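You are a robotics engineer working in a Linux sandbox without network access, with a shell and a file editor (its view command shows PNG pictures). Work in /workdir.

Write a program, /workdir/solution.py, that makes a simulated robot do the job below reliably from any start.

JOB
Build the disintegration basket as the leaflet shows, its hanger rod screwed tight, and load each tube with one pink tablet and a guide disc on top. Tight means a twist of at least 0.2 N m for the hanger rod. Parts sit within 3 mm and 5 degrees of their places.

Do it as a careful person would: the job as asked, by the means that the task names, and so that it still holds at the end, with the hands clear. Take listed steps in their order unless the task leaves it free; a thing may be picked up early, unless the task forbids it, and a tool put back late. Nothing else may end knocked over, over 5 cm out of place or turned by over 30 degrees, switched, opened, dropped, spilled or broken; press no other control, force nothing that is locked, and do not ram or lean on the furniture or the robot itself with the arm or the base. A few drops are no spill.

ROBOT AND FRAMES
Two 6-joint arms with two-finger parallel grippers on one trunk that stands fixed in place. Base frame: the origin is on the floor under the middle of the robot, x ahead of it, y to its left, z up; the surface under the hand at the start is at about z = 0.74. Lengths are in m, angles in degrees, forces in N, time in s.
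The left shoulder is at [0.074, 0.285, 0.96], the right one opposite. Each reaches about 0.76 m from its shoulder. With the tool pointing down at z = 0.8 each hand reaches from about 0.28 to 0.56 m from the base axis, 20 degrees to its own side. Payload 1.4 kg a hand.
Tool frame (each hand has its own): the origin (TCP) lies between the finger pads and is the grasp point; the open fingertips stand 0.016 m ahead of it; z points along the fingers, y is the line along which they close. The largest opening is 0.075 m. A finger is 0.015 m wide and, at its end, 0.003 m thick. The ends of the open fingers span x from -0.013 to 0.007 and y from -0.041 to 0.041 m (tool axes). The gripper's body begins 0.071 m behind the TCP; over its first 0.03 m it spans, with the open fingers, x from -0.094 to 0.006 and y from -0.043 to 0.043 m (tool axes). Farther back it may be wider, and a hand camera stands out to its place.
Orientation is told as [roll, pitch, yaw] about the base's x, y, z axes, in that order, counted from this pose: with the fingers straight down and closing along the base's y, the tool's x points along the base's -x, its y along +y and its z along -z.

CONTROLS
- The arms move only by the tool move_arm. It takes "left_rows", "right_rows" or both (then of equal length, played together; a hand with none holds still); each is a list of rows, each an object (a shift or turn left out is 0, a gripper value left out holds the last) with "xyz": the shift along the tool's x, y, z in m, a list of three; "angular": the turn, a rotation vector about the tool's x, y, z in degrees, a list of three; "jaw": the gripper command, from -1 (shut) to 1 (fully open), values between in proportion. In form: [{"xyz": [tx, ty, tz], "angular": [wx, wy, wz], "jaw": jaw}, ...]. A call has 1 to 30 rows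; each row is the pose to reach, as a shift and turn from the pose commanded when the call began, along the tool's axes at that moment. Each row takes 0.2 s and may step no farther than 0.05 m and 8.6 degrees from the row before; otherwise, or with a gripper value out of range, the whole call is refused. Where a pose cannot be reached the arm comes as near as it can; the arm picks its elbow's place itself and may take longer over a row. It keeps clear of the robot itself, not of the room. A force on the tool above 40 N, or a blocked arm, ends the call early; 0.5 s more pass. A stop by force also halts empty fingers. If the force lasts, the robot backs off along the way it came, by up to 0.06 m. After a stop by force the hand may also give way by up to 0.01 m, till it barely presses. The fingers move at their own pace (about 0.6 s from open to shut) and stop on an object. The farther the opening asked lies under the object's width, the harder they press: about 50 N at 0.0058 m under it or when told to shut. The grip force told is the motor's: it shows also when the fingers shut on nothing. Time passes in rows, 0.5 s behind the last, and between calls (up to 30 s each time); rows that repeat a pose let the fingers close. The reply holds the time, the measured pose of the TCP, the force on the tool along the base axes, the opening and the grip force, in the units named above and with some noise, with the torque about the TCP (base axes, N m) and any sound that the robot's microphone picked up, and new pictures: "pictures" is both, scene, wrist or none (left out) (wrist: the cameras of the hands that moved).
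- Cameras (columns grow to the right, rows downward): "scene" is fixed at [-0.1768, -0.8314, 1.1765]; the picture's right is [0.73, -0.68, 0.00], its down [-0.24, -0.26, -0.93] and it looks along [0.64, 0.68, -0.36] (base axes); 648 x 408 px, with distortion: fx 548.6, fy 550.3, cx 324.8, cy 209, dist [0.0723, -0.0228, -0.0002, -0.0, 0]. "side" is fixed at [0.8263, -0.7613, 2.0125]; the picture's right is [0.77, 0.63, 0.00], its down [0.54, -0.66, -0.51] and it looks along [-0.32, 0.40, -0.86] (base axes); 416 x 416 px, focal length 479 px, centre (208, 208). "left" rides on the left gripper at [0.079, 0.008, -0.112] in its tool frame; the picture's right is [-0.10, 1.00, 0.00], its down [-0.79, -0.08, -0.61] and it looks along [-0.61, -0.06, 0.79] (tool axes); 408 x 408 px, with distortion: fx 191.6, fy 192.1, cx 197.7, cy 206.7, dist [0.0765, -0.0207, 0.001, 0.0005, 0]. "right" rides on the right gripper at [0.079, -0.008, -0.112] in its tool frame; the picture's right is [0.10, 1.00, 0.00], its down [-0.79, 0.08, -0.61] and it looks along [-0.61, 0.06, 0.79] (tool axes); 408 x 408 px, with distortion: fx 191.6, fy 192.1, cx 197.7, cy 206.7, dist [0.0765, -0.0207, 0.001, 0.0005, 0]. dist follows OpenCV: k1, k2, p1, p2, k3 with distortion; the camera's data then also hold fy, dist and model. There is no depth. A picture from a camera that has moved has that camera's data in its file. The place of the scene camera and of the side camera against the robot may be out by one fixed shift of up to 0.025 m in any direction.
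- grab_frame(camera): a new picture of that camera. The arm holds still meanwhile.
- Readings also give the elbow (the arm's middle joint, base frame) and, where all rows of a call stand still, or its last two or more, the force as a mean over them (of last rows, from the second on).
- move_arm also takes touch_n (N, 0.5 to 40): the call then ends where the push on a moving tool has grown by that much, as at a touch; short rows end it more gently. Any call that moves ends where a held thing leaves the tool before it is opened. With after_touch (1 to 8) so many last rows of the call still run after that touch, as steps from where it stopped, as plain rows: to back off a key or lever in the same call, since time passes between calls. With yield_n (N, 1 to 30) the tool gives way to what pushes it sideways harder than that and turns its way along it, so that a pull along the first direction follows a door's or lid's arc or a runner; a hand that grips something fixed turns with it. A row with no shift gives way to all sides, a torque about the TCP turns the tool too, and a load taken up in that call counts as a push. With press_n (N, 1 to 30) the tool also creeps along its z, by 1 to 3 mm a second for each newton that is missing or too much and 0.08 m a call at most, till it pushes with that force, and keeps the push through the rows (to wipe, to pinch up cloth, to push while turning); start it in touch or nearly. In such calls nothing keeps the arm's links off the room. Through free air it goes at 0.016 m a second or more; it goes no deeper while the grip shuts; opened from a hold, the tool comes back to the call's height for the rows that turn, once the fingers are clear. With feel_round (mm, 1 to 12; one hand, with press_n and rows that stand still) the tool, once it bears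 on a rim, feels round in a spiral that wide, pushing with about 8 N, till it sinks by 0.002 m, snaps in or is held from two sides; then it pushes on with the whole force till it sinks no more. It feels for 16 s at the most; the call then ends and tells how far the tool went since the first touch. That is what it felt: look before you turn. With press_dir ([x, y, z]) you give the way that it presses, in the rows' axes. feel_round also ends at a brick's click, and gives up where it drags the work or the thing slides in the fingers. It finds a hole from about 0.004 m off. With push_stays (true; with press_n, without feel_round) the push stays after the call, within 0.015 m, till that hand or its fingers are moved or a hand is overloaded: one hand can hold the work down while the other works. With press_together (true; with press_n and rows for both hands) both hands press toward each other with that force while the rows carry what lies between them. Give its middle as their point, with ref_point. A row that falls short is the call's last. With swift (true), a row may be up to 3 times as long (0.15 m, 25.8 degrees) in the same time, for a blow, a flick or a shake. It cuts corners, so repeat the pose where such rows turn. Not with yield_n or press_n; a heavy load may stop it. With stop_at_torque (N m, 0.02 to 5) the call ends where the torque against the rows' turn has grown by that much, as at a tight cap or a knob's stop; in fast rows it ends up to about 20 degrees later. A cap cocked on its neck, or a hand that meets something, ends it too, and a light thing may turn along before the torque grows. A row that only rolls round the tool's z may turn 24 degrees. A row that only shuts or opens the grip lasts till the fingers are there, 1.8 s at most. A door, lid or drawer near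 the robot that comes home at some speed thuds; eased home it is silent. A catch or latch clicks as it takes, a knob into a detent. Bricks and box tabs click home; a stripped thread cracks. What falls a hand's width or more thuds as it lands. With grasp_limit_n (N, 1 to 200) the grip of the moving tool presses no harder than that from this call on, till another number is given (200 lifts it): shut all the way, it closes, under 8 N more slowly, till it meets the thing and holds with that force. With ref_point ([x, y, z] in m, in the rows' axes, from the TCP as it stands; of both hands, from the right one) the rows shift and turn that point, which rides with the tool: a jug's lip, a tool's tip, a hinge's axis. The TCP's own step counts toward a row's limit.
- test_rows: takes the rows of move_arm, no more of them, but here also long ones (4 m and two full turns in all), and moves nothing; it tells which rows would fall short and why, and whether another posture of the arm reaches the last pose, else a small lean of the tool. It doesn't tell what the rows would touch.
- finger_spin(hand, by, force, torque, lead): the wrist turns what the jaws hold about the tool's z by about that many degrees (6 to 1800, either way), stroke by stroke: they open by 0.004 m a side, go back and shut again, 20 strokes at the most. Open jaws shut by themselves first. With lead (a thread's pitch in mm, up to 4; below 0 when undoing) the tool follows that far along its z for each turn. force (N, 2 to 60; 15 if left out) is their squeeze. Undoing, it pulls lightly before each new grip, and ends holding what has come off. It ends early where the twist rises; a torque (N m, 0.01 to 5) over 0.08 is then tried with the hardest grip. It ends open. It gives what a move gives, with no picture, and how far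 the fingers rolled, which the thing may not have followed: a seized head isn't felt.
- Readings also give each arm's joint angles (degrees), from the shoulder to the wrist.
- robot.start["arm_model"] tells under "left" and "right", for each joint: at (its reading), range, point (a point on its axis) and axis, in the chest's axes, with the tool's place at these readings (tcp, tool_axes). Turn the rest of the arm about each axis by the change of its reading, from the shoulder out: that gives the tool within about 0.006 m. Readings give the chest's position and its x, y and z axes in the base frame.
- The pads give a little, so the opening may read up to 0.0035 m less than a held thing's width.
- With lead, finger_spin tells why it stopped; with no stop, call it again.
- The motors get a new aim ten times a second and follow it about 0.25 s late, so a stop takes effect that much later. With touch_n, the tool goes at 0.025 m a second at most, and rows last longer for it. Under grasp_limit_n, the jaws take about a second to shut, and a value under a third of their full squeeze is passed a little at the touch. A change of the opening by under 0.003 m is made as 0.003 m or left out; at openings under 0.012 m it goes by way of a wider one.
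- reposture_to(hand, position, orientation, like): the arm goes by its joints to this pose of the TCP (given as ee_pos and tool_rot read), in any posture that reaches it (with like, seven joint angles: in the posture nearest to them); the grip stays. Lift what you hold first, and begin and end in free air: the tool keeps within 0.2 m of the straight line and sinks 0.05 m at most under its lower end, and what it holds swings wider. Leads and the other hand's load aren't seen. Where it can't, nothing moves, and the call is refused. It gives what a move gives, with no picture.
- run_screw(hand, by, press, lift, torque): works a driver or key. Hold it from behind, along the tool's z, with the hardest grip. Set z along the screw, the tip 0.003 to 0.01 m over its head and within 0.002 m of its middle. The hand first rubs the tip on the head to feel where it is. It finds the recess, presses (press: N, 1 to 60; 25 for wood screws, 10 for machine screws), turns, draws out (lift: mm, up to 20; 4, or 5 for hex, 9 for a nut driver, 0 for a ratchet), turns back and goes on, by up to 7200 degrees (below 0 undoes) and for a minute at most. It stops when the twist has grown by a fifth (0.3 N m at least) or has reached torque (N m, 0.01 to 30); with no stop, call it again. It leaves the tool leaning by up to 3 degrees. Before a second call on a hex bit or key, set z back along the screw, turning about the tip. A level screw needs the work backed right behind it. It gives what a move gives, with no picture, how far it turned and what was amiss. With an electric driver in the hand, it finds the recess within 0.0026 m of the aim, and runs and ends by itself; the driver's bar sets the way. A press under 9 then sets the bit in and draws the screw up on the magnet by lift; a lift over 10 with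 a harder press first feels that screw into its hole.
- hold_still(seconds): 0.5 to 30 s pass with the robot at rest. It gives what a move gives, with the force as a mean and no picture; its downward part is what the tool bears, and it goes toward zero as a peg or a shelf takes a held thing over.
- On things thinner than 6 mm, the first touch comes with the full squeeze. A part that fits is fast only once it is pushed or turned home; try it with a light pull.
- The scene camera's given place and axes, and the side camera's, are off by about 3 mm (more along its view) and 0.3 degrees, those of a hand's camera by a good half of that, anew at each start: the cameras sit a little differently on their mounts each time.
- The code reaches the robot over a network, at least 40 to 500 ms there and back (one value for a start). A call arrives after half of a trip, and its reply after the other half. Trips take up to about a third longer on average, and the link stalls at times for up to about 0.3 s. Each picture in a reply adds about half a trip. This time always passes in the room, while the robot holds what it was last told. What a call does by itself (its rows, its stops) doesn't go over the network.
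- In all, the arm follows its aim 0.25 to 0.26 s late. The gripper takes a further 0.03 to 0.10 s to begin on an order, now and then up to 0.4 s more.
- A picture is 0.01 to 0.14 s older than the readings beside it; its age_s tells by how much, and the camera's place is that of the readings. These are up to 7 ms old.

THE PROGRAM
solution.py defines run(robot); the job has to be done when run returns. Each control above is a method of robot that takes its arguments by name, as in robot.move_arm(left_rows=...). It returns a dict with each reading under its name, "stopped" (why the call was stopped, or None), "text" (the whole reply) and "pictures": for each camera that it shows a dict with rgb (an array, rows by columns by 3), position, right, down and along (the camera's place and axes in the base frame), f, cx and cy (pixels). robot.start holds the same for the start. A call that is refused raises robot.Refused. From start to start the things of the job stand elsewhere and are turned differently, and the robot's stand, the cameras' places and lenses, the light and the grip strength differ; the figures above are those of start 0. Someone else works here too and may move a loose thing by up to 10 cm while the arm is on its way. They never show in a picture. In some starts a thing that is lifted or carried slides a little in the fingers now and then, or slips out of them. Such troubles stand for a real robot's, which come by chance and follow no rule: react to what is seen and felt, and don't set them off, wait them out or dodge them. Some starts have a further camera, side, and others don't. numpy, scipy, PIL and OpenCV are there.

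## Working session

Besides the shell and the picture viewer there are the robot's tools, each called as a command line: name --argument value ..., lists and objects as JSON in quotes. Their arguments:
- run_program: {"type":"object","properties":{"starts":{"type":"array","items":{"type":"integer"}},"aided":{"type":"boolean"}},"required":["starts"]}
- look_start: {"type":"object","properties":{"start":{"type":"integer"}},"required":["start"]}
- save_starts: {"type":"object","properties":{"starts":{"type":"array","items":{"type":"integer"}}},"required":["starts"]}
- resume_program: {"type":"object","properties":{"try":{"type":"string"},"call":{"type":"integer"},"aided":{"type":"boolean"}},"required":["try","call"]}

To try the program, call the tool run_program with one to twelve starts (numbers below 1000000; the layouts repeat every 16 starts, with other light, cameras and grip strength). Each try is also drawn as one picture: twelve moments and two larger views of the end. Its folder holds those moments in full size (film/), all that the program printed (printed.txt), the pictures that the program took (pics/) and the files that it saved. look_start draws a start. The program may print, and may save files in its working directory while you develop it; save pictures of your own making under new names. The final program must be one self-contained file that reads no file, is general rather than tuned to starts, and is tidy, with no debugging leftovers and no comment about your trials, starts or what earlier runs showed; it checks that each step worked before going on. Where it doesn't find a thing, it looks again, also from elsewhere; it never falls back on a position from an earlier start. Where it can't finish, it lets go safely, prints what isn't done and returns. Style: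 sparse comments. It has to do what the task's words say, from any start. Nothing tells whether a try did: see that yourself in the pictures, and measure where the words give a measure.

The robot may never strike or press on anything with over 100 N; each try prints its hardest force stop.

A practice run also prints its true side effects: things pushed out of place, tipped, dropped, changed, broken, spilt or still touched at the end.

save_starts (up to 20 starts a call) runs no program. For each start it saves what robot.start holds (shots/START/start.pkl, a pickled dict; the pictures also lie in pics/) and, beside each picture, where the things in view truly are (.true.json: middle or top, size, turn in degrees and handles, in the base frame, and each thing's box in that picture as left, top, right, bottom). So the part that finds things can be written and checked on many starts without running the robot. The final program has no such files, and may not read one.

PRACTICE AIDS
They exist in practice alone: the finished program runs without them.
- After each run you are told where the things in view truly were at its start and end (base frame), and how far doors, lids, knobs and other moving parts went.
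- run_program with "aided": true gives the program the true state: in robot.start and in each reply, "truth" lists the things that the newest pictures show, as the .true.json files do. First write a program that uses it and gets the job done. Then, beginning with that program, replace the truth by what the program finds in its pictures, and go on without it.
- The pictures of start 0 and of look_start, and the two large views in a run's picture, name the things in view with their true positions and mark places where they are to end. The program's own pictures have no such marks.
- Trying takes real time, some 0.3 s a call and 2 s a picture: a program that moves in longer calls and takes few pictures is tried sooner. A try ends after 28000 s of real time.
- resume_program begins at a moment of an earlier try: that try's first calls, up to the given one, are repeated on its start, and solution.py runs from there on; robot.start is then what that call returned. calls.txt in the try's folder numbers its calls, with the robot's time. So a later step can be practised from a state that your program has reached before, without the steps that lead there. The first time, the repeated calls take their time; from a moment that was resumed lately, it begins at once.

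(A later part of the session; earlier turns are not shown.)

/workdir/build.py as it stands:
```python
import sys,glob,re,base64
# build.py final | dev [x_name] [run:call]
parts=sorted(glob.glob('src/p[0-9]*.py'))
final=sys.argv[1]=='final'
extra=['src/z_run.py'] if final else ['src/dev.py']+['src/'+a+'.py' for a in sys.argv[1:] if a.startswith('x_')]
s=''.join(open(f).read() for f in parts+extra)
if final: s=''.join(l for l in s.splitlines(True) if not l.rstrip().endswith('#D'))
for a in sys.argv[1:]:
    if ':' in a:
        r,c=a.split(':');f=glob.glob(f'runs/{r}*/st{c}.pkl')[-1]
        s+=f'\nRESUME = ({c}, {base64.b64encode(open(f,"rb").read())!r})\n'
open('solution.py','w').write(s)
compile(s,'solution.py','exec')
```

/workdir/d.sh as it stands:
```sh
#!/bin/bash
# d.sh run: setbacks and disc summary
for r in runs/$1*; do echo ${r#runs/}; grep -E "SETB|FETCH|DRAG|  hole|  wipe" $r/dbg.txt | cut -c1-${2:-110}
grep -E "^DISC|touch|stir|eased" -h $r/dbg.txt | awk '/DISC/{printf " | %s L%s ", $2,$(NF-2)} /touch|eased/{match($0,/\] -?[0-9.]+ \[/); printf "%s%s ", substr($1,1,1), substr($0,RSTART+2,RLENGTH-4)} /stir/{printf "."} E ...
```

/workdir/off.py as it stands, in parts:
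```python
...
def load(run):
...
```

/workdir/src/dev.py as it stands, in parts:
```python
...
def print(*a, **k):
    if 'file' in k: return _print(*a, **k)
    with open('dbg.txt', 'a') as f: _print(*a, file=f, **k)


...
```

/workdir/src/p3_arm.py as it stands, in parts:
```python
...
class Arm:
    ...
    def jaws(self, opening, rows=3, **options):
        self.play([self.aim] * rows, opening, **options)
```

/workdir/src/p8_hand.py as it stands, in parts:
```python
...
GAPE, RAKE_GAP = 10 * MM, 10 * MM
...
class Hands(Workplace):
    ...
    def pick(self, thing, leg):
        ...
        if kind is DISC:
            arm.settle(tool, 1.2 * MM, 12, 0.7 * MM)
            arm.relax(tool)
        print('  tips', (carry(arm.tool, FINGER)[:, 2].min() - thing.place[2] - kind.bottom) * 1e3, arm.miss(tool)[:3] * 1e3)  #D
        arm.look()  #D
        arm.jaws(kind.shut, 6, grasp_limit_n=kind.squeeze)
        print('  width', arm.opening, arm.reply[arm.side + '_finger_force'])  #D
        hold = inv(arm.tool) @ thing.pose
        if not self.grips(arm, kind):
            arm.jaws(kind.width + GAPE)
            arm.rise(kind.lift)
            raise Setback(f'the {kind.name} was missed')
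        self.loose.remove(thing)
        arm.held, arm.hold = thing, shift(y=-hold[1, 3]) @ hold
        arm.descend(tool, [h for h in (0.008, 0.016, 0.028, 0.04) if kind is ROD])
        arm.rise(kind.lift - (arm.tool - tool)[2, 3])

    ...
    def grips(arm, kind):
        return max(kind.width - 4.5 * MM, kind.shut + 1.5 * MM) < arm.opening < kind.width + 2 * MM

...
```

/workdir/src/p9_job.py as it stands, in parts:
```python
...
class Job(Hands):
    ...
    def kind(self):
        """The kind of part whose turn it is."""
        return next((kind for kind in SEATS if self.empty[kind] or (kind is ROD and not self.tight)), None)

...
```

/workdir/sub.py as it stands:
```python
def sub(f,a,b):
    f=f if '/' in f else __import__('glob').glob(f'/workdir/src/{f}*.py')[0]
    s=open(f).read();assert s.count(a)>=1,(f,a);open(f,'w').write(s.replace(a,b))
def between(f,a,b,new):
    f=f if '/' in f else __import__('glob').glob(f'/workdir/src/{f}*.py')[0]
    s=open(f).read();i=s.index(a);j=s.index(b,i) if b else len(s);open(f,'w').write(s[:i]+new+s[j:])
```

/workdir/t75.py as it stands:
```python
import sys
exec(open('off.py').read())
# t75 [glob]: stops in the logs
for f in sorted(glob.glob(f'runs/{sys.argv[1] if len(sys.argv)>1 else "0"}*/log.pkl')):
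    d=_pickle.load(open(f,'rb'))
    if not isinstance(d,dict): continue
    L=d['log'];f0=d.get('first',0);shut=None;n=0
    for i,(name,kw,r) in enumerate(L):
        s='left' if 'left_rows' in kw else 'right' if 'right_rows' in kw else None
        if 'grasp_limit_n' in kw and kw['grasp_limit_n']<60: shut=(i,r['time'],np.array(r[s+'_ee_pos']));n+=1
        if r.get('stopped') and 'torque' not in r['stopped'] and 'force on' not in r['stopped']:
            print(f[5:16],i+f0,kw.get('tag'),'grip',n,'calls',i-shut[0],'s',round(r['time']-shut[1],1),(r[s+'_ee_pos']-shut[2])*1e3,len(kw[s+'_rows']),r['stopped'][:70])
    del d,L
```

run_program --starts '[113,114,116,119]' --aided true

```text
start 113: the program ran to its end; ended at 1964 s after 886 calls; force stops 0; side effects: none; picture: runs/043_start113/film.png
truly, at the start (base frame, m): basket tube middle [0.637, 0.297, 0.779], turned 123.0 degrees; pink test tablet middle [0.325, 0.004, 0.743], turned 130.0 degrees; guide disc middle [0.389, -0.171, 0.759], turned -77.0 degrees; basket tube middle [0.428, 0.116, 0.779], turned 140.0 degrees; pink test tablet middle [0.528, -0.242, 0.743], turned 159.0 degrees; guide disc middle [0.399, -0.216, 0.759], turned -77.0 degrees; basket tube middle [0.596, -0.061, 0.779], turned 158.0 degrees; pink test tablet middle [0.503, -0.126, 0.743], turned 41.0 degrees; guide disc middle [0.41, -0.261, 0.759], turned -77.0 degrees; basket tube middle [0.52, 0.389, 0.779], turned 62.0 degrees; pink test tablet middle [0.373, -0.252, 0.749], turned -6.0 degrees; guide disc middle [0.42, -0.306, 0.759], turned -77.0 degrees; basket tube middle [0.276, 0.033, 0.779], turned -45.0 degrees; pink test tablet middle [0.266, -0.331, 0.743], turned -142.0 degrees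; guide disc middle [0.43, -0.351, 0.759], turned -77.0 degrees; basket tube middle [0.5, 0.103, 0.779], turned -65.0 degrees
truly, at the end (base frame, m): basket tube middle [0.423, 0.005, 0.799], turned 13.0 degrees; guide disc middle [0.424, 0.006, 0.771], turned -53.0 degrees; basket tube middle [0.477, 0.005, 0.799], turned 130.0 degrees; pink test tablet middle [0.451, 0.022, 0.763], turned -141.0 degrees; guide disc middle [0.423, -0.026, 0.771], turned -65.0 degrees; basket tube middle [0.45, -0.041, 0.799], turned 168.0 degrees; guide disc middle [0.45, -0.041, 0.771], turned -136.0 degrees; basket tube middle [0.423, -0.026, 0.799], turned 22.0 degrees; guide disc middle [0.477, -0.026, 0.771], turned -135.0 degrees; basket tube middle [0.477, -0.026, 0.799], turned -34.0 degrees; pink test tablet middle [0.425, 0.005, 0.763], turned 60.0 degrees; guide disc middle [0.477, 0.005, 0.771], turned -30.0 degrees; basket tube middle [0.45, 0.021, 0.799], turned -75.0 degrees; guide disc middle [0.45, 0.021, 0.771], turned 9.0 degrees; top plate middle [0.45, -0.01, 0.845], turned 150.0 degrees; hanger rod middle [0.45, -0.01, 0.83], turned -83.0 degrees
undone []

start 114: the program ran to its end; ended at 1844 s after 904 calls; force stops 0; side effects: none; picture: runs/043_start114/film.png
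truly, at the start (base frame, m): basket tube middle [0.342, 0.146, 0.779], turned -109.0 degrees; pink test tablet middle [0.543, -0.294, 0.743], turned 143.0 degrees; guide disc middle [0.391, -0.145, 0.759], turned -92.0 degrees; basket tube middle [0.281, 0.079, 0.779], turned -172.0 degrees; pink test tablet middle [0.59, -0.042, 0.743], turned -136.0 degrees; guide disc middle [0.39, -0.191, 0.759], turned -92.0 degrees; basket tube middle [0.528, 0.337, 0.787], turned 22.0 degrees; pink test tablet middle [0.47, -0.372, 0.743], turned -150.0 degrees; guide disc middle [0.388, -0.237, 0.759], turned -92.0 degrees; basket tube middle [0.363, 0.27, 0.753], turned 99.0 degrees; pink test tablet middle [0.261, -0.282, 0.743], turned 5.0 degrees; guide disc middle [0.387, -0.283, 0.759], turned -92.0 degrees; basket tube middle [0.566, -0.09, 0.779], turned 149.0 degrees; pink test tablet middle [0.511, -0.229, 0.743], turned 112.0 degrees; guide disc middle [0.385, -0.329, 0.759], turned -92.0 degrees; basket tube middle [0.596, 0.006, 0.779], turned 125.0 degrees
truly, at the end (base frame, m): basket tube middle [0.476, -0.025, 0.799], turned -120.0 degrees; pink test tablet middle [0.424, -0.024, 0.763], turned 172.0 degrees; guide disc middle [0.424, 0.006, 0.771], turned -66.0 degrees; basket tube middle [0.45, -0.041, 0.799], turned 158.0 degrees; guide disc middle [0.45, 0.022, 0.771], turned -124.0 degrees; basket tube middle [0.477, 0.006, 0.799], turned -59.0 degrees; pink test tablet middle [0.477, 0.006, 0.763], turned -109.0 degrees; guide disc middle [0.423, -0.026, 0.771], turned -70.0 degrees; basket tube middle [0.423, 0.005, 0.799], turned 58.0 degrees; guide disc middle [0.477, -0.025, 0.771], turned -93.0 degrees; basket tube middle [0.45, 0.021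, 0.799], turned 110.0 degrees; pink test tablet middle [0.479, -0.024, 0.763], turned 100.0 degrees; guide disc middle [0.451, -0.041, 0.771], turned -142.0 degrees; basket tube middle [0.423, -0.026, 0.799], turned 126.0 degrees; pink test tablet middle [0.449, 0.022, 0.763], turned 130.0 degrees; guide disc middle [0.477, 0.006, 0.771], turned -50.0 degrees
undone []

start 116: the program ran to its end; ended at 2334 s after 1048 calls; force stops 0; side effects: none; picture: runs/043_start116/film.png
truly, at the start (base frame, m): basket tube middle [0.349, 0.39, 0.779], turned 112.0 degrees; pink test tablet middle [0.332, -0.069, 0.743], turned -2.0 degrees; guide disc middle [0.452, 0.111, 0.759], turned -83.0 degrees; basket tube middle [0.667, 0.378, 0.779], turned -110.0 degrees; pink test tablet middle [0.313, -0.099, 0.743], turned -45.0 degrees; guide disc middle [0.457, 0.065, 0.759], turned -83.0 degrees; basket tube middle [0.609, 0.18, 0.779], turned -121.0 degrees; pink test tablet middle [0.543, -0.012, 0.743], turned -127.0 degrees; guide disc middle [0.463, 0.02, 0.759], turned -83.0 degrees; basket tube middle [0.551, 0.349, 0.779], turned -149.0 degrees; pink test tablet middle [0.451, -0.208, 0.743], turned -28.0 degrees; guide disc middle [0.469, -0.026, 0.759], turned -83.0 degrees; basket tube middle [0.618, 0.25, 0.779], turned 112.0 degrees; pink test tablet middle [0.394, 0.009, 0.752], turned 139.0 degrees; guide disc middle [0.474, -0.072, 0.759], turned -83.0 degrees; basket tube middle [0.392, 0.504, 0.779], turned 173.0 degrees
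truly, at the end (base frame, m): basket tube middle [0.527, 0.224, 0.799], turned 82.0 degrees; guide disc middle [0.501, 0.271, 0.771], turned -5.0 degrees; basket tube middle [0.501, 0.271, 0.799], turned -121.0 degrees; guide disc middle [0.473, 0.256, 0.771], turned -87.0 degrees; basket tube middle [0.473, 0.225, 0.799], turned 167.0 degrees; guide disc middle [0.473, 0.225, 0.771], turned -61.0 degrees; basket tube middle [0.474, 0.256, 0.799], turned -170.0 degrees; guide disc middle [0.527, 0.224, 0.771], turned -14.0 degrees; basket tube middle [0.5, 0.209, 0.799], turned 132.0 degrees; guide disc middle [0.527, 0.255, 0.771], turned -12.0 degrees; basket tube middle [0.527, 0.255, 0.799], turned -137.0 degrees; guide disc middle [0.499, 0.208, 0.771], turned 54.0 degrees; top plate middle [0.5, 0.24, 0.845], turned -91.0 degrees; hanger rod middle [0.5, 0.24, 0.83], turned 59.0 degrees; basket foot middle [0.5, 0.24, 0.765], turned -90.0 degrees; drying board middle [0.53, 0.49, 0.749], turned -90.0 degrees
undone []

start 119: the program ran to its end; ended at 1763 s after 864 calls; force stops 0; side effects: none; picture: runs/043_start119/film.png
truly, at the start (base frame, m): basket tube middle [0.382, 0.165, 0.779], turned -8.0 degrees; pink test tablet middle [0.372, 0.054, 0.743], turned -127.0 degrees; guide disc middle [0.44, -0.005, 0.759], turned -90.0 degrees; basket tube middle [0.587, 0.359, 0.787], turned -6.0 degrees; pink test tablet middle [0.575, 0.016, 0.743], turned -107.0 degrees; guide disc middle [0.44, -0.051, 0.759], turned -90.0 degrees; basket tube middle [0.394, 0.424, 0.779], turned -63.0 degrees; pink test tablet middle [0.299, -0.045, 0.743], turned 2.0 degrees; guide disc middle [0.44, -0.097, 0.759], turned -90.0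 degrees; basket tube middle [0.421, 0.571, 0.779], turned -144.0 degrees; pink test tablet middle [0.334, -0.277, 0.743], turned 118.0 degrees; guide disc middle [0.44, -0.143, 0.759], turned -90.0 degrees; basket tube middle [0.615, 0.119, 0.779], turned 140.0 degrees; pink test tablet middle [0.621, -0.196, 0.743], turned 103.0 degrees; guide disc middle [0.44, -0.189, 0.759], turned -90.0 degrees; basket tube middle [0.31, 0.06, 0.779], turned 175.0 degrees
truly, at the end (base frame, m): basket tube middle [0.527, 0.124, 0.799], turned -68.0 degrees; guide disc middle [0.474, 0.154, 0.771], turned -73.0 degrees; basket tube middle [0.5, 0.108, 0.799], turned -18.0 degrees; pink test tablet middle [0.501, 0.107, 0.763], turned -156.0 degrees; guide disc middle [0.473, 0.123, 0.771], turned -13.0 degrees; basket tube middle [0.527, 0.155, 0.799], turned -104.0 degrees; pink test tablet middle [0.529, 0.124, 0.763], turned 21.0 degrees; guide disc middle [0.5, 0.17, 0.771], turned -118.0 degrees; basket tube middle [0.473, 0.124, 0.799], turned 105.0 degrees; pink test tablet middle [0.477, 0.152, 0.763], turned 149.0 degrees; guide disc middle [0.528, 0.124, 0.771], turned -68.0 degrees; basket tube middle [0.5, 0.17, 0.799], turned 179.0 degrees; pink test tablet middle [0.473, 0.124, 0.763], turned 124.0 degrees; guide disc middle [0.527, 0.155, 0.771], turned -101.0 degrees; basket tube middle [0.474, 0.154, 0.799], turned -155.0 degrees; pink test tablet middle [0.505, 0.172, 0.763], turned -5.0 degrees
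undone []
```

```bash
cd /workdir; ./d.sh 043
```

```text
043_start113
  wipe [5.12 4.3  1.19] [ 0.78  0.62 -0.  ] [-3.2, -2.3, 1.4]
  wipe [ 1.4   1.16 -7.81] [ 0.41  0.91 -0.  ] [-2.2, -3.2, 0.5]
  wipe [2.63 2.13 2.27] [ 0.65  0.76 -0.  ] [-3.2, -3.0, 1.0]
  wipe [0.65 0.76 1.35] [ 0.52  0.86 -0.  ] [-4.2, -3.2, 2.9]
  wipe [ 0.64  1.61 -3.79] [ 0.54  0.84 -0.  ] [-3.6, -3.3, 2.9]
 | 2 L30) t5.4 ......t4.2 ..e-0.3  | 3 L0) t2.6 ...e1.8  | 1 L30) t3.7 ..e-0.5  | 4 L0) t5.4 ....e0.6  | 5 L18) t2.6 ..e0.4  | 0 L15) t4.3 .....e0.8 
043_start114
SETBACK the tube is not in its place call 298
 | 3 L0) t5.0 ..e0.4  | 2 L30) t3.9 ..e-0.3  | 1 L30) t2.7 ....e-0.6  | 0 L30) t4.3 ..e-1.6  | 4 L15) t4.3 ..e0.2  | 5 L20) t2.9 ..e0.6 
043_start116
DRAG tablet [397.58  10.67 749.07] 70 5.561594307201639 ('right', array([-16.67,  24.94,   0.  ]), array([42.5
FETCH tablet [397.58  10.67 749.07] None call 38
DRAG tablet [397.03   9.25 749.19] 70 5.394910697416624 ('left', array([-16.67,  24.94,   0.  ]), array([-38.9
FETCH tablet [397.03   9.25 749.19] None call 603
SETBACK the tablet was missed call 651
SETBACK the tablet has missed its tube call 695
SETBACK the tablet slipped out call 730
SETBACK the tablet was missed call 764
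DRAG tablet [381.94  25.54 749.24] 88 4.880107004774694 ('left', array([-5.85, 29.42,  0.  ]), array([-45.4 , 
FETCH tablet [381.94  25.54 749.24] None call 781
 | 0 L0) t1.3 ..e-0.9  | 1 L30) t2.4 ..e-1.1  | 2 L30) t2.9 ..e-2.1  | 4 L0) t4.1 ...e-1.5  | 5 L20) t4.8 ..e-0.7  | 3 L28) t3.2 ..e-0.6 
043_start119
SETBACK the left arm was stopped: stopped in row 20 (left hand): the arm was blocked; the commanded pose is no
  wipe [ 2.87 -0.1   1.8 ] [ 0.99  0.13 -0.  ] [-3.6, -0.3, 1.5]
  wipe [-4.85  1.27 -8.57] [-0.74  0.67 -0.  ] [4.5, -2.1, 1.3]
 | 1 L30) t3.9 ..e-0.4  | 2 L30) t3.6 ..e-0.3  | 0 L30) t2.9 ..e-0.3  | 4 L30) t5.0 ..e-0.4  | 3 L38) t2.9 ...e0.1  | 5 L38) t6.4 ......t5.1 ..e-0.2 
```

```bash
cd /workdir; grep -B8 -A10 "SETBACK the left" runs/043_start119/dbg.txt | cut -c1-330; echo ======; grep -B24 -A8 "SETBACK the tube" runs/043_start114/dbg.txt | grep -v glide | cut -c1-170; python t75.py 043
```

```text
   glide [ 0.77 -0.66 -0.31  0.01 -0.01  0.05] lead [ 1.09  1.65 -3.1   0.24  0.17  0.13] 0.17 [0.2, 0.4, 0.7] 
   glide [-0.14 -0.15 -1.47  0.1   0.17  0.06] lead [ 1.09  1.65 -3.1   0.24  0.17  0.13] 0.16 [-1.1, 1.3, 0.4] 
   glide [-1.73  0.96 -4.77  0.43  0.67  0.08] lead [ 1.09  1.65 -3.1   0.24  0.17  0.13] 0.2 [-10.8, 5.6, 1.8] 
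   glide [ 1.99 -1.24  2.03 -0.07 -0.19  0.08] lead [ 1.09  1.65 -3.1   0.24  0.17  0.13] 0.14 [2.4, -1.9, 0.6] 
  tips -2.6617364815138016 [ 1.99 -1.24 -3.97]
  width 0.0112 22.0
   glide [ -4.38   1.94 -11.85   0.72   1.31  -0.09] lead [ 1.09  1.65 -3.1   0.24  0.17  0.13] 0.17 [6.0, -3.2, -1.4] 
  go left 8 4 0 [481. 147. 901.] [-18.  26.  94.  30.   7.  11.]
SETBACK the left arm was stopped: stopped in row 20 (left hand): the arm was blocked; the commanded pose is now the measured one call 497
DUMP 497
   glide [ 3.85 -1.68  1.05 -0.21 -0.59 -0.01] lead [-0. -0. -0. -0. -0. -0.] 0.0 [-2.5, 0.9, -2.3] 
  go left 1 -75 -25 [377. 359. 798.] [ 10.  14. 139.  -3.   0.  -0.]
  load [3.  0.5] [0.   0.   1.23] [0.   0.13 0.  ]
   glide [ 1.88 -0.13  3.39 -0.08 -0.43  0.05] lead [-0.15 -1.15 -0.59  0.    0.   -0.  ] 0.0 [0.0, 0.5, 0.4] 
   glide [-0.37  0.18  0.94  0.07 -0.21  0.14] lead [-1.79  0.24 -3.13  0.    0.   -0.  ] 0.11 [0.1, 0.4, 1.6] 
   glide [ 0.09  0.62  0.45  0.15 -0.19  0.25] lead [-1.51  0.11 -3.83  0.    0.   -0.  ] 0.05 [0.5, 0.0, 0.3] 
   glide [ 0.25  0.39 -0.69  0.16 -0.28  0.2 ] lead [-1.54 -0.57 -4.17  0.    0.   -0.  ] 0.0 [0.8, 1.1, 1.3] 
  load [3.  0.5] [ 0.01 -0.02  1.19] [-0.01  0.12 -0.01]
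   glide [ 0.88 -0.36 -0.02  0.15 -0.27  0.1 ] lead [-1.73 -0.87 -3.65  0.    0.   -0.  ] 0.0 [-0.2, 0.2, 1.2] 
======
  slid 31 32 [ 0.08  0.56 -0.07] [-0.23 -0.28  0.7 ]
  load [31.    0.39] [ 0.21  0.4  -0.06] [-0.18 -0.04  0.59]
  lower plate 0.38 48 [ 0.17  0.13 -2.34] [-0.03  0.26 -0.05]
  slid 32 34 [-0.36 -0.44 -0.02] [ 0.18 -0.43 -0.47]
  load [32.    0.41] [-0.26 -0.45  0.01] [ 0.16 -0.05 -0.49]
  lower plate 0.29 36 [ 0.65  0.31 -2.06] [0.19 0.33 0.22]
  enter [0. 0. 0.] [-0.43 -0.97 -9.04]
  slid 18 34 [-9.62  4.28 -0.5 ] [ 0.57 16.53 -1.17]
  load [34.    0.43] [-9.62  4.28 -0.5 ] [ 0.57 16.53 -1.17]
  sunk 7.9
  tube 0.42 10 [-0.14 -0.49 -1.5 ] [-0. -0. -0.]
SETBACK the tube is not in its place call 298
DUMP 298
  go left 1 -75 -25 [315. 349. 980.] [11.  8. 98. 76.  0.  0.]
  go left 1 -75 -25 [309. 228. 980.] [-16.   7.  98.  76.   1.   0.]
  go left 1 -4 -1 [238. 114. 980.] [-46.   7.  97.  76.   1.   0.]
  go left 1 -8 -3 [344. -33. 980.] [-49.  35.  58.  72.   1.   0.]
  go left 1 -75 -25 [430.  65. 980.] [-32.  35.  58.  72.   1.   0.]
  go left 1 -75 -25 [485. 191. 980.] [-14.  36.  58.  72.   1.   0.]
043_start11 649 at grip 15 calls 0 s 0.0 [0. 0. 0.] 6 stopped in row 2 (right hand): the held thing left the tool; the comma
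043_start11 497 gate grip 12 calls 2 s 7.5 [-112.2  140.4  165.8] 20 stopped in row 20 (left hand): the arm was blocked; the commanded pose
```

```bash
cd /workdir; awk '/call 603/,/call 830/' runs/043_start116/dbg.txt | grep -v -E "glide|  go |DUMP|top plate|^disc" | cut -c1-170 | head -90
```

```text
TABLET 3 [397.03   9.25 749.19] ('right', 13.3, True, 55, 55) call 603
DRAG tablet [397.03   9.25 749.19] 70 5.394910697416624 ('left', array([-16.67,  24.94,   0.  ]), array([-38.95,  41.42,  98.63,  19.76,   7.68,   2.47]), 22)
FETCH tablet [397.03   9.25 749.19] None call 603
  sight tablet 1.0 28 [ 0.29 -1.01  0.75] 1.0
  down [ 0.3  -0.77 -2.82]
  dragged [-5.59 -0.89 -8.28]
tablet [(0.55, 393, 24, 753)]
TABLET 3 [392.94  23.61 749.02] ('right', 12.7, True, 55, 55) call 634
  sight tablet 0.64 18 [ 0.31 -0.23  0.63] 1.3
  sight tablet 0.61 17 [0.15 0.05 1.15] 2.1
  tips 0.2576905326744346 [ 0.42  0.11 -1.12]
  width 0.0074 0.0
SETBACK the tablet was missed call 651
tablet [(0.62, 387, 23, 751)]
TABLET 3 [386.81  22.58 749.24] ('left', 6.9, True, 15, 15) call 668
  sight tablet 0.54 15 [-0.81 -0.69  0.7 ] 0.6
  sight tablet 0.5 14 [ 0.87 -0.75 -0.36] -0.3
  tips -1.8781106354545134 [ 0.89 -0.5  -3.18]
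  width 0.0094 0.1
  load [0. 0.] [0. 0. 0.] [-0.  0.  0.]
  DOWN 3 0.07 0.22 0.02 14 [-0.03  1.38 92.08] []
SETBACK the tablet has missed its tube call 695
tablet [(0.61, 385, 24, 752)]
TABLET 3 [385.29  24.27 749.15] ('left', 8.1, True, 20, 20) call 712
  sight tablet 0.46 13 [-0.67 -1.05  0.69] 0.6
  sight tablet 0.46 13 [ 1.12 -0.6  -0.6 ] -0.5
  tips -2.1403690947210423 [-0.48 -0.28 -3.42]
  width 0.0101 0.0
SETBACK the tablet slipped out call 730
tablet [(0.66, 383, 22, 752)]
TABLET 3 [382.97  22.02 749.22] ('left', 6.2, True, 0, 0) call 746
  sight tablet 0.46 13 [ 0.72 -1.03 -0.18] 0.1
  sight tablet 0.33 9 [-1.85  2.66  0.11] 0.1
  tips -1.7273290762660514 [ 0.17  0.64 -3.02]
  width 0.007 0.0
SETBACK the tablet was missed call 764
tablet [(0.58, 382, 26, 751)]
TABLET 3 [381.94  25.54 749.24] ('left', 5.8, True, 25, 25) call 781
DRAG tablet [381.94  25.54 749.24] 88 4.880107004774694 ('left', array([-5.85, 29.42,  0.  ]), array([-45.4 ,  39.33, 102.51,  20.19, -10.72,   0.15]), 21)
FETCH tablet [381.94  25.54 749.24] None call 781
  sight tablet 0.64 18 [ 0.73 -1.02  0.72] 0.9
  down [ 1.16 -1.34  3.99]
  dragged [-4.14 -0.42 -8.06]
tablet [(0.82, 371, 38, 744)]
TABLET 3 [371.41  38.07 743.16] ('left', 8.1, True, 35, 35) call 811
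  sight tablet 0.89 25 [-0.84 -0.08 -0.96] 0.1
  sight tablet 0.89 25 [-0.06  0.25 -0.12] 1.3
  tips 0.30228143464316753 [ 0.32  0.53 -1.01]
  width 0.011 24.7
  load [4.   0.57] [ 0.   -0.01  0.02] [-0.  0.  0.]
  load [4.   0.57] [ 0.   -0.01 -0.45] [-0.01 -0.02  0.  ]
  DOWN 3 0.46 0.02 0.01 38 [ 1.48  1.67 94.92] [('tablet', 0.763, 180)]
DISC 0 [455.09 112.13 758.95] ('left', 6.1, True, 0, 0) call 837
  sight disc 0.96 27 [-0.46  0.39 -0.25] -0.4
  sight disc 0.96 27 [ 0.12  0.36 -0.04] -0.2
  tips 5.606195029888207 [0.45 0.36 0.38]
  width 0.0192 35.5
  load 0.11 [ 0.59  0.68 -0.13] [-0.08  0.66 -0.  ]
  load 0.17 [ 0.12  0.08 -0.37] [-0.01  0.81 -0.  ]
  touch [-0.11 -0.07 -2.96] 1.3 [(501, 270, 844, 1)]
  stir [ 0.38  0.1  -4.96] -0.9 [(501, 270, 843, 1)] [2.2, 0.7, 2.0]
  stir [ 0.37  0.11 -5.16] -1.1 [(501, 270, 843, 1)] [-0.1, 0.5, 3.0]
  eased [ 0.28  0.1  -4.96] -0.9 [(501, 270, 843, 1)]
  DOWN 0 0.02 0.4 0.01 55 [-1.25  1.42 91.54] [('e disc', 0.771, 0)]
DISC 1 [460.93  66.81 758.79] ('left', 6.8, True, 30, 30) call 866
  sight disc 1.0 28 [-0.67  0.22 -0.66] -0.7
  sight disc 0.96 27 [ 0.2   0.47 -0.12] -0.3
  tips 4.882047238685318 [-0.14 -0.87 -0.36]
  width 0.0192 35.2
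  load 0.03 [-0.86  0.44 -0.59] [-0.22  0.25  0.13]
  load 0.02 [-0.68  0.29 -0.66] [-0.09  0.45  0.05]
  touch [ 0.76  0.2  -0.94] 2.4 [(474, 256, 845, 0)]
  stir [ 0.83  0.03 -4.27] -0.9 [(474, 256, 842, 1)] [-0.1, 0.0, 1.0]
  stir [ 0.92 -0.43 -4.79] -1.4 [(474, 256, 841, 1)] [-0.2, -0.1, 2.9]
  eased [ 0.65 -0.47 -4.48] -1.1 [(474, 256, 841, 1)]
  DOWN 1 0.01 0.43 0.01 37 [-0.29 -0.01 93.09] [('e disc', 0.771, 0), ('tablet', 0.763, 0)]
DISC 2 [466.46  21.37 758.88] ('left', 7.1, True, 30, 30) call 893
  sight disc 1.0 28 [-0.65  0.19 -0.61] -0.7
  sight disc 1.0 28 [ 0.15  0.47 -0.24] -0.5
  tips 5.57573314526635 [-0.08  0.33  0.34]
  width 0.0192 34.6
  load 0.04 [-0.34 -0.2  -0.6 ] [-0.33  1.47  0.18]
  load 0.03 [ 0.06  0.17 -0.92] [-0.02  1.02  0.  ]
  load 0.03 [-0.42 -0.07 -0.62] [-0.1   1.34  0.05]
  touch [ 0.22 -0.38 -1.9 ] 2.9 [(473, 224, 844, 1)]
  stir [-0.83  0.52 -6.09] -1.3 [(474, 225, 840, 1)] [-1.0, 0.2, 1.9]
  stir [-0.88  0.15 -6.62] -1.9 [(474, 225, 840, 1)] [-2.1, 0.4, 2.9]
  eased [-0.97 -0.14 -6.82] -2.1 [(474, 225, 840, 1)]
  DOWN 2 0.02 0.34 0.01 24 [ -0.95   1.63 152.07] [('e disc', 0.771, 0)]
DISC 4 [472.4  -24.31 758.93] ('left', 8.0, True, 0, 0) call 933
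```

```bash
cd /workdir; cat off.py | head -40; cat > t92.py <<'EOF'
exec(open('off.py').read())
d=_pickle.load(open('runs/043_start119/log.pkl','rb'));L=d['log']
for i in range(494,500):
    n,kw,r=L[i]
    print(i,n,len(kw.get('left_rows',[])),r['time'],r['left_ee_pos'],r['left_joint angles'],r['left_wrist_force'],r['stopped'])
    if i==497:
        print(r['text'][:600])
        for row in kw['left_rows']: print(np.array(row['xyz'])*1e3,np.array(row['angular']))
print([ (t['name'],t['centre']) for t in L[497][2].get('truth',[])])
EOF
python t92.py; grep -h "  width" runs/03[6-9]*/dbg.txt runs/04*/dbg.txt | awk '$3<15' | sort | uniq -c | sort -k3 | awk '{printf "%s/%s ", $3,$4}'
```

```text
import glob,sys,os,json
exec(''.join(open(f).read() for f in sorted(glob.glob('/workdir/src/p[0-9]*.py'))+['/workdir/src/dev.py']));print=_print
def load(run):
    d=_pickle.load(open(glob.glob(f'/workdir/runs/{run}/log.pkl')[-1],'rb'));L=d['log']
    class R: start=L[0][2]
    arms=[Arm(R,s) for s in('left','right')];V=[]
    for i,(name,kw,rep) in enumerate(L):
        for a in arms:
            if a.side+'_width' in rep: a.take(rep)
            if i and a.side in (rep.get('pictures') or {}):
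                v=View(a,rep['pictures'][a.side]);v.tag=kw.get('tag');v.i=i;v.rep=rep;V.append(v)
    return arms,V,d
def truth(d):
    T={}
    for name,kw,rep in d['log']:
        for t in rep.get('truth',[]): T[(t['name'],tuple(np.round(t['centre'],2)))]=t
    return list(T.values())
def save(f,im): cv2.imwrite(f,np.clip(im,0,255).astype(np.uint8)[...,::-1] if im.ndim==3 else np.clip(im,0,255).astype(np.uint8))
def tile(ims,cols):
    ims=list(ims)+[ims[0]*0]*(-len(ims)%cols)
    return np.vstack([np.hstack(ims[k:k+cols]) for k in range(0,len(ims),cols)])
def calibrated(run):
    arms,V,d=load(run);C=Calibration(arms,np.ones((2,3)))
    for v in V:
        f=spot_base(v)
        if f:C.add(v,f)
    C.solve()
    for v in V:v.update()
    return arms,V,d,C
def lay(k):
    """calibrated survey of layout k; truth in my frame"""
    run=f'00[67]_start{k+16}';arms,V,d=load(run);c=_pickle.load(open('/workdir/v/cal16.pkl','rb'))[k];C=Calibration(arms,np.ones((2,3)));C.x=c['x']
    for arm,*e in zip(arms,*C.errors(C.x)): arm.root,arm.offset,arm.mount=e
    for v in V:v.update()
    g=inv(_pickle.load(open('/workdir/v/gauge.pkl','rb'))[run])
    T=[dict(t,p=carry(g,np.array([t['centre']]))[0]) for t in c['truth']]
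    return arms,V,C,T
_lay=lay
def lay(k):
    arms,V,C,T=_lay(k)
0.0/0.1 0.007/0.0 0.0074/0.0 0.0094/0.1 0.0101/0.0 Traceback (most recent call last):
  File "/workdir/t92.py", line 5, in <module>
    print(i,n,len(kw.get('left_rows',[])),r['time'],r['left_ee_pos'],r['left_joint angles'],r['left_wrist_force'],r['stopped'])
                                          ~^^^^^^^^
KeyError: 'time'
```

```bash
cd /workdir; sed -i "s/^    print(i,n,len/    if 'time' in r: print(i,n,len/" t92.py; python t92.py | cut -c1-420
```

```text
495 move_arm 6 990.1 [0.5848, 0.0187, 0.7508] [29.3, 79.4, 0.0, 29.5, 45.3, 95.0, 4.2] [1.0, 0.1, 0.2] None
496 move_arm 7 992.2 [0.581, 0.0212, 0.7822] [29.2, 80.5, 0.0, 19.8, 55.4, 95.0, 4.2] [6.0, -3.2, -1.4] None
497 move_arm 20 997.6 [0.4726, 0.1591, 0.9166] [18.1, 20.3, 0.0, 97.1, 33.6, 84.2, -15.0] [-6.7, 2.1, -3.4] stopped in row 20 (left hand): the arm was blocked; the commanded pose is now the measured one
time: 997.6
left_ee_pos: [0.4726, 0.1591, 0.9166]
left_tool_rot: [2.6, -29.4, -35.3]
left_wrist_force: [-6.7, 2.1, -3.4]
left_torque: [0.02, -0.02, -0.03]
left_width: 0.0112
left_finger_force: 22.6
left_joint angles: [18.1, 20.3, 0.0, 97.1, 33.6, 84.2, -15.0]
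left_elbow: [0.166, 0.2648, 1.2081]
right_ee_pos: [0.2457, -0.4018, 0.9992]
right_tool_rot: [1.1, -2.8, -28.2]
right_wrist_force: [-1.0, 0.2, 0.4]
right_torque: [-0.03, -0.02, 0.0]
right_width: 0.0
right_finger_force: 39.4
right_joint angles: [-29.4, -6.0, 0.0, 105.5, 77.7, 88.9, -1.2]
right_elbow: [0.0539, -0.2959, 1.2229]
left joints al
[-5.22 -2.05 -9.02] [ 0.28 -0.64  0.07]
[-22.26  -1.47 -29.25] [ 0.46 -3.17 -0.16]
[-31.24   0.43 -42.26] [ 0.63 -4.51 -0.15]
[-32.06   4.95 -48.38] [ 0.83 -4.51  0.22]
[-32.51  11.58 -57.48] [ 1.12 -4.54  0.77]
[-31.84  19.68 -68.84] [ 1.47 -4.58  1.44]
[-29.85  27.54 -80.12] [ 1.81 -4.64  2.1 ]
[-26.42  35.5  -91.85] [ 2.17 -4.72  2.79]
[ -21.04   43.95 -104.64] [ 2.56 -4.83  3.54]
[ -13.13   52.91 -118.67] [ 2.98 -4.97  4.39]
[  -3.35   61.26 -132.22] [ 3.4  -5.14  5.22]
[   6.7    68.02 -143.66] [ 3.76 -5.3   5.95]
[  16.02   73.21 -152.74] [ 4.04 -5.46  6.55]
[  24.69   77.34 -160.24] [ 4.29 -5.6   7.07]
[  33.06   80.83 -166.77] [ 4.5  -5.73  7.53]
[  41.63   83.97 -172.85] [ 4.71 -5.87  7.98]
[  50.67   86.87 -178.68] [ 4.91 -6.01  8.43]
[  60.23   89.56 -184.31] [ 5.11 -6.17  8.89]
[  68.13   91.52 -188.57] [ 5.27 -6.29  9.25]
[  74.05   92.59 -189.86] [ 5.41 -6.17  9.47]
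498 move_arm 5 999.2 [0.4767, 0.1577, 0.9514] [18.1, 19.4, 0.0, 90.6, 40.3, 84.2, -15.0] [-2.5, 0.9, -2.3] None
499 move_arm 16 1003.3 [0.3773, 0.3569, 0.7928] [-9.8, 14.3, 0.0, 138.2, 0.4, 89.7, -3.7] [1.8, 0.6, -0.4] None
[('basket tube', [0.527, 0.124, 0.799]), ('pink test tablet', [0.529, 0.156, 0.763]), ('guide disc', [0.44, -0.005, 0.759]), ('basket tube', [0.5, 0.109, 0.799]), ('pink test tablet', [0.43, 0.166, 0.867]), ('guide disc', [0.44, -0.051, 0.759]), ('basket tube', [0.527, 0.155, 0.799]), ('pink test tablet', [0.528, 0.123, 0.763]), ('guide disc', [0.44, -0.097, 0.759]), ('basket tube', [0.473, 0.125, 0.799]), ('pink tes
```

```bash
cd /workdir; cat > e.py <<'EOF'
from sub import *
sub('p8','''        if not self.grips(arm, kind):
            arm.jaws(kind.width + GAPE)''','''        if not self.grips(arm, kind) or arm.reply[arm.side + '_finger_force'] < 3:
            arm.jaws(kind.width + GAPE)''')
EOF
python e.py; python build.py dev
```

```text
(no output)
```

run_program --starts '[120,121,122,123,118,124]' --aided true

```text
start 120: the program did not end by itself; ended at 132 s after 38 calls; force stops 0; side effects: none; picture: runs/044_start120/film.png
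truly, at the start (base frame, m): basket tube middle [0.602, 0.023, 0.779], turned 87.0 degrees; pink test tablet middle [0.603, -0.041, 0.743], turned -116.0 degrees; guide disc middle [0.42, -0.179, 0.759], turned -77.0 degrees; basket tube middle [0.536, 0.042, 0.779], turned 55.0 degrees; pink test tablet middle [0.409, 0.082, 0.743], turned -153.0 degrees; guide disc middle [0.43, -0.224, 0.759], turned -77.0 degrees; basket tube middle [0.359, -0.061, 0.779], turned -124.0 degrees; pink test tablet middle [0.418, -0.011, 0.743], turned 31.0 degrees; guide disc middle [0.441, -0.268, 0.759], turned -77.0 degrees; basket tube middle [0.346, 0.042, 0.779], turned -104.0 degrees; pink test tablet middle [0.323, -0.323, 0.743], turned -47.0 degrees; guide disc middle [0.451, -0.313, 0.759], turned -77.0 degrees; basket tube middle [0.35, -0.009, 0.779], turned -104.0 degrees; pink test tablet middle [0.593, -0.436, 0.743], turned 33.0 degrees; guide disc middle [0.462, -0.358, 0.759], turned -77.0 degrees; basket tube middle [0.634, 0.107, 0.779], turned 22.0 degrees
truly, at the end (base frame, m): basket tube middle [0.602, 0.023, 0.779], turned 87.0 degrees; pink test tablet middle [0.603, -0.041, 0.743], turned -116.0 degrees; guide disc middle [0.42, -0.179, 0.759], turned -77.0 degrees; basket tube middle [0.536, 0.042, 0.779], turned 55.0 degrees; pink test tablet middle [0.409, 0.082, 0.743], turned -153.0 degrees; guide disc middle [0.43, -0.224, 0.759], turned -77.0 degrees; basket tube middle [0.359, -0.061, 0.779], turned -124.0 degrees; pink test tablet middle [0.418, -0.011, 0.743], turned 31.0 degrees; guide disc middle [0.441, -0.268, 0.759], turned -77.0 degrees; basket tube middle [0.346, 0.042, 0.779], turned -104.0 degrees; pink test tablet middle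 [0.323, -0.323, 0.743], turned -47.0 degrees; guide disc middle [0.451, -0.313, 0.759], turned -77.0 degrees; basket tube middle [0.35, -0.009, 0.779], turned -104.0 degrees; pink test tablet middle [0.593, -0.436, 0.743], turned 33.0 degrees; guide disc middle [0.462, -0.358, 0.759], turned -77.0 degrees; basket tube middle [0.634, 0.107, 0.779], turned 22.0 degrees

start 121: the program ran to its end; ended at 2388 s after 991 calls; force stops 1, the hardest at 40 N; side effects: none; picture: runs/044_start121/film.png
truly, at the start (base frame, m): basket tube middle [0.419, 0.123, 0.779], turned 101.0 degrees; pink test tablet middle [0.303, -0.277, 0.743], turned 72.0 degrees; guide disc middle [0.436, -0.283, 0.759], turned -89.0 degrees; basket tube middle [0.373, -0.188, 0.779], turned -53.0 degrees; pink test tablet middle [0.494, -0.293, 0.743], turned -146.0 degrees; guide disc middle [0.437, -0.329, 0.759], turned -89.0 degrees; basket tube middle [0.597, 0.009, 0.779], turned 98.0 degrees; pink test tablet middle [0.48, -0.008, 0.743], turned -21.0 degrees; guide disc middle [0.438, -0.375, 0.759], turned -89.0 degrees; basket tube middle [0.522, 0.294, 0.753], turned -178.0 degrees; pink test tablet middle [0.466, -0.226, 0.743], turned 147.0 degrees; guide disc middle [0.439, -0.421, 0.759], turned -89.0 degrees; basket tube middle [0.653, 0.287, 0.779], turned -169.0 degrees; pink test tablet middle [0.721, -0.394, 0.743], turned 79.0 degrees; guide disc middle [0.44, -0.467, 0.759], turned -89.0 degrees; basket tube middle [0.542, 0.001, 0.779], turned 15.0 degrees
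truly, at the end (base frame, m): basket tube middle [0.527, -0.094, 0.799], turned 129.0 degrees; pink test tablet middle [0.5, -0.143, 0.763], turned -8.0 degrees; guide disc middle [0.472, -0.126, 0.771], turned -65.0 degrees; basket tube middle [0.527, -0.125, 0.799], turned -53.0 degrees; pink test tablet middle [0.527, -0.127, 0.763], turned -156.0 degrees; guide disc middle [0.499, -0.141, 0.771], turned -139.0 degrees; basket tube middle [0.473, -0.094, 0.799], turned 108.0 degrees; guide disc middle [0.5, -0.078, 0.771], turned 47.0 degrees; basket tube middle [0.5, -0.141, 0.799], turned -105.0 degrees; pink test tablet middle [0.499, -0.078, 0.763], turned -132.0 degrees; guide disc middle [0.473, -0.095, 0.771], turned 44.0 degrees; basket tube middle [0.473, -0.125, 0.799], turned 121.0 degrees; pink test tablet middle [0.478, -0.123, 0.763], turned 121.0 degrees; guide disc middle [0.527, -0.126, 0.771], turned -58.0 degrees; basket tube middle [0.5, -0.079, 0.799], turned 15.0 degrees; pink test tablet middle [0.527, -0.095, 0.763], turned -57.0 degrees
undone []

start 122: the program ran to its end; ended at 1742 s after 825 calls; force stops 0; side effects: none; picture: runs/044_start122/film.png
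truly, at the start (base frame, m): basket tube middle [0.501, 0.215, 0.787], turned 9.0 degrees; pink test tablet middle [0.24, -0.292, 0.743], turned -34.0 degrees; guide disc middle [0.357, -0.151, 0.759], turned -84.0 degrees; basket tube middle [0.502, 0.365, 0.779], turned 149.0 degrees; pink test tablet middle [0.315, -0.142, 0.749], turned 140.0 degrees; guide disc middle [0.362, -0.197, 0.759], turned -84.0 degrees; basket tube middle [0.313, 0.371, 0.779], turned 2.0 degrees; pink test tablet middle [0.48, -0.266, 0.743], turned -11.0 degrees; guide disc middle [0.366, -0.243, 0.759], turned -84.0 degrees; basket tube middle [0.25, -0.022, 0.779], turned -115.0 degrees; pink test tablet middle [0.387, -0.098, 0.743], turned 169.0 degrees; guide disc middle [0.371, -0.288, 0.759], turned -84.0 degrees; basket tube middle [0.324, -0.009, 0.779], turned 10.0 degrees; pink test tablet middle [0.454, -0.389, 0.743], turned 43.0 degrees; guide disc middle [0.376, -0.334, 0.759], turned -84.0 degrees; basket tube middle [0.301, 0.076, 0.779], turned 173.0 degrees
truly, at the end (base frame, m): basket tube middle [0.45, -0.042, 0.799], turned 39.0 degrees; pink test tablet middle [0.422, 0.003, 0.763], turned 37.0 degrees; guide disc middle [0.424, 0.006, 0.771], turned -74.0 degrees; basket tube middle [0.45, 0.02, 0.799], turned 109.0 degrees; guide disc middle [0.45, 0.021, 0.771], turned -107.0 degrees; basket tube middle [0.423, -0.027, 0.799], turned -87.0 degrees; pink test tablet middle [0.449, 0.024, 0.763], turned 58.0 degrees; guide disc middle [0.424, -0.026, 0.771], turned -79.0 degrees; basket tube middle [0.423, 0.005, 0.799], turned -164.0 degrees; guide disc middle [0.451, -0.041, 0.771], turned -135.0 degrees; basket tube middle [0.477, 0.005, 0.799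], turned 19.0 degrees; pink test tablet middle [0.478, 0.009, 0.763], turned 81.0 degrees; guide disc middle [0.477, -0.026, 0.771], turned -81.0 degrees; basket tube middle [0.477, -0.026, 0.799], turned -167.0 degrees; pink test tablet middle [0.424, -0.023, 0.763], turned -72.0 degrees; guide disc middle [0.477, 0.005, 0.771], turned -31.0 degrees
undone []

start 123: the program ran to its end; ended at 924 s after 430 calls; force stops 1, the hardest at 40 N; side effects: db tube0 is still touched; picture: runs/044_start123/film.png
truly, at the start (base frame, m): basket tube middle [0.617, 0.264, 0.779], turned -51.0 degrees; pink test tablet middle [0.47, -0.287, 0.743], turned -146.0 degrees; guide disc middle [0.38, -0.237, 0.759], turned -83.0 degrees; basket tube middle [0.617, 0.018, 0.779], turned 155.0 degrees; pink test tablet middle [0.64, -0.048, 0.743], turned 170.0 degrees; guide disc middle [0.386, -0.283, 0.759], turned -83.0 degrees; basket tube middle [0.334, -0.024, 0.779], turned 90.0 degrees; pink test tablet middle [0.479, -0.401, 0.743], turned 19.0 degrees; guide disc middle [0.391, -0.329, 0.759], turned -83.0 degrees; basket tube middle [0.404, 0.044, 0.779], turned -82.0 degrees; pink test tablet middle [0.393, -0.095, 0.743], turned 155.0 degrees; guide disc middle [0.396, -0.375, 0.759], turned -83.0 degrees; basket tube middle [0.535, 0.05, 0.779], turned -64.0 degrees; pink test tablet middle [0.451, -0.146, 0.743], turned -105.0 degrees; guide disc middle [0.401, -0.42, 0.759], turned -83.0 degrees; basket tube middle [0.47, 0.04, 0.779], turned -76.0 degrees
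truly, at the end (base frame, m): basket tube middle [0.583, -0.013, 0.788], turned -10.0 degrees; pink test tablet middle [0.47, -0.287, 0.743], turned -146.0 degrees; guide disc middle [0.38, -0.237, 0.759], turned -83.0 degrees; basket tube middle [0.473, -0.076, 0.799], turned 132.0 degrees; pink test tablet middle [0.64, -0.048, 0.743], turned 170.0 degrees; guide disc middle [0.386, -0.283, 0.759], turned -83.0 degrees; basket tube middle [0.704, -0.15, 0.753], turned 175.0 degrees; pink test tablet middle [0.479, -0.401, 0.743], turned 19.0 degrees; guide disc middle [0.391, -0.329, 0.759], turned -83.0 degrees; basket tube middle [0.486, -0.021, 0.78], turned 106.0 degrees; pink test tablet middle [0.393, -0.095, 0.743], turned 155.0 degrees; guide disc middle [0.396, -0.375, 0.759], turned -83.0 degrees; basket tube middle [0.5, -0.092, 0.799], turned -117.0 degrees; pink test tablet middle [0.451, -0.146, 0.743], turned -105.0 degrees; guide disc middle [0.401, -0.42, 0.759], turned -83.0 degrees; basket tube middle [0.339, -0.155, 0.753], turned 119.0 degrees

start 118: the program ran to its end; ended at 1914 s after 900 calls; force stops 0; side effects: none; picture: runs/044_start118/film.png
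truly, at the start (base frame, m): basket tube middle [0.451, 0.358, 0.753], turned 89.0 degrees; pink test tablet middle [0.427, 0.129, 0.743], turned -91.0 degrees; guide disc middle [0.504, -0.096, 0.759], turned -94.0 degrees; basket tube middle [0.625, 0.009, 0.779], turned 22.0 degrees; pink test tablet middle [0.384, 0.062, 0.743], turned -110.0 degrees; guide disc middle [0.501, -0.142, 0.759], turned -94.0 degrees; basket tube middle [0.339, 0.164, 0.779], turned 57.0 degrees; pink test tablet middle [0.377, -0.276, 0.743], turned -142.0 degrees; guide disc middle [0.498, -0.188, 0.759], turned -94.0 degrees; basket tube middle [0.355, 0.396, 0.779], turned -162.0 degrees; pink test tablet middle [0.405, -0.404, 0.743], turned 0.0 degrees; guide disc middle [0.495, -0.234, 0.759], turned -94.0 degrees; basket tube middle [0.63, 0.073, 0.779], turned 125.0 degrees; pink test tablet middle [0.56, -0.322, 0.743], turned -118.0 degrees; guide disc middle [0.492, -0.28, 0.759], turned -94.0 degrees; basket tube middle [0.497, 0.164, 0.779], turned -167.0 degrees
truly, at the end (base frame, m): basket tube middle [0.473, 0.056, 0.799], turned -38.0 degrees; guide disc middle [0.473, 0.055, 0.771], turned -87.0 degrees; basket tube middle [0.473, 0.025, 0.799], turned 42.0 degrees; guide disc middle [0.5, 0.07, 0.771], turned -126.0 degrees; basket tube middle [0.527, 0.025, 0.799], turned 67.0 degrees; pink test tablet middle [0.472, 0.024, 0.763], turned -109.0 degrees; guide disc middle [0.526, 0.025, 0.771], turned -36.0 degrees; basket tube middle [0.528, 0.055, 0.799], turned 152.0 degrees; pink test tablet middle [0.526, 0.056, 0.763], turned 40.0 degrees; guide disc middle [0.499, 0.009, 0.771], turned -17.0 degrees; basket tube middle [0.5, 0.071, 0.799],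 turned 114.0 degrees; pink test tablet middle [0.5, 0.008, 0.763], turned -109.0 degrees; guide disc middle [0.473, 0.025, 0.771], turned -78.0 degrees; basket tube middle [0.5, 0.009, 0.799], turned 173.0 degrees; pink test tablet middle [0.505, 0.073, 0.763], turned 163.0 degrees; guide disc middle [0.527, 0.056, 0.771], turned -30.0 degrees
undone []

start 124: the program ran to its end; ended at 2165 s after 806 calls; force stops 0; side effects: none; picture: runs/044_start124/film.png
truly, at the start (base frame, m): basket tube middle [0.545, 0.225, 0.753], turned 174.0 degrees; pink test tablet middle [0.56, -0.064, 0.743], turned -121.0 degrees; guide disc middle [0.43, -0.283, 0.759], turned -87.0 degrees; basket tube middle [0.298, -0.114, 0.779], turned -154.0 degrees; pink test tablet middle [0.336, -0.183, 0.743], turned -15.0 degrees; guide disc middle [0.433, -0.329, 0.759], turned -87.0 degrees; basket tube middle [0.329, -0.04, 0.779], turned 74.0 degrees; pink test tablet middle [0.272, -0.041, 0.743], turned 34.0 degrees; guide disc middle [0.435, -0.375, 0.759], turned -87.0 degrees; basket tube middle [0.26, 0.008, 0.779], turned 50.0 degrees; pink test tablet middle [0.287, -0.453, 0.743], turned -162.0 degrees; guide disc middle [0.438, -0.421, 0.759], turned -87.0 degrees; basket tube middle [0.54, 0.033, 0.787], turned 106.0 degrees; pink test tablet middle [0.499, -0.22, 0.743], turned 111.0 degrees; guide disc middle [0.44, -0.467, 0.759], turned -87.0 degrees; basket tube middle [0.373, 0.05, 0.779], turned 139.0 degrees
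truly, at the end (base frame, m): basket tube middle [0.423, -0.094, 0.799], turned -75.0 degrees; pink test tablet middle [0.56, -0.064, 0.743], turned -121.0 degrees; guide disc middle [0.43, -0.283, 0.759], turned -87.0 degrees; basket tube middle [0.478, -0.095, 0.799], turned -120.0 degrees; pink test tablet middle [0.339, -0.265, 0.743], turned -38.0 degrees; guide disc middle [0.433, -0.329, 0.759], turned -87.0 degrees; basket tube middle [0.478, -0.126, 0.799], turned 54.0 degrees; pink test tablet middle [0.272, -0.041, 0.743], turned 34.0 degrees; guide disc middle [0.435, -0.375, 0.759], turned -87.0 degrees; basket tube middle [0.457, -0.066, 0.78], turned -9.0 degrees; pink test tablet middle [0.287, -0.453, 0.743], turned -162.0 degrees; guide disc middle [0.438, -0.421, 0.759], turned -87.0 degrees; basket tube middle [-0.015, -0.176, 0.059], turned 89.0 degrees; pink test tablet middle [0.499, -0.22, 0.743], turned 111.0 degrees; guide disc middle [0.44, -0.467, 0.759], turned -87.0 degrees; basket tube middle [0.137, 0.15, 0.059], turned -84.0 degrees
```

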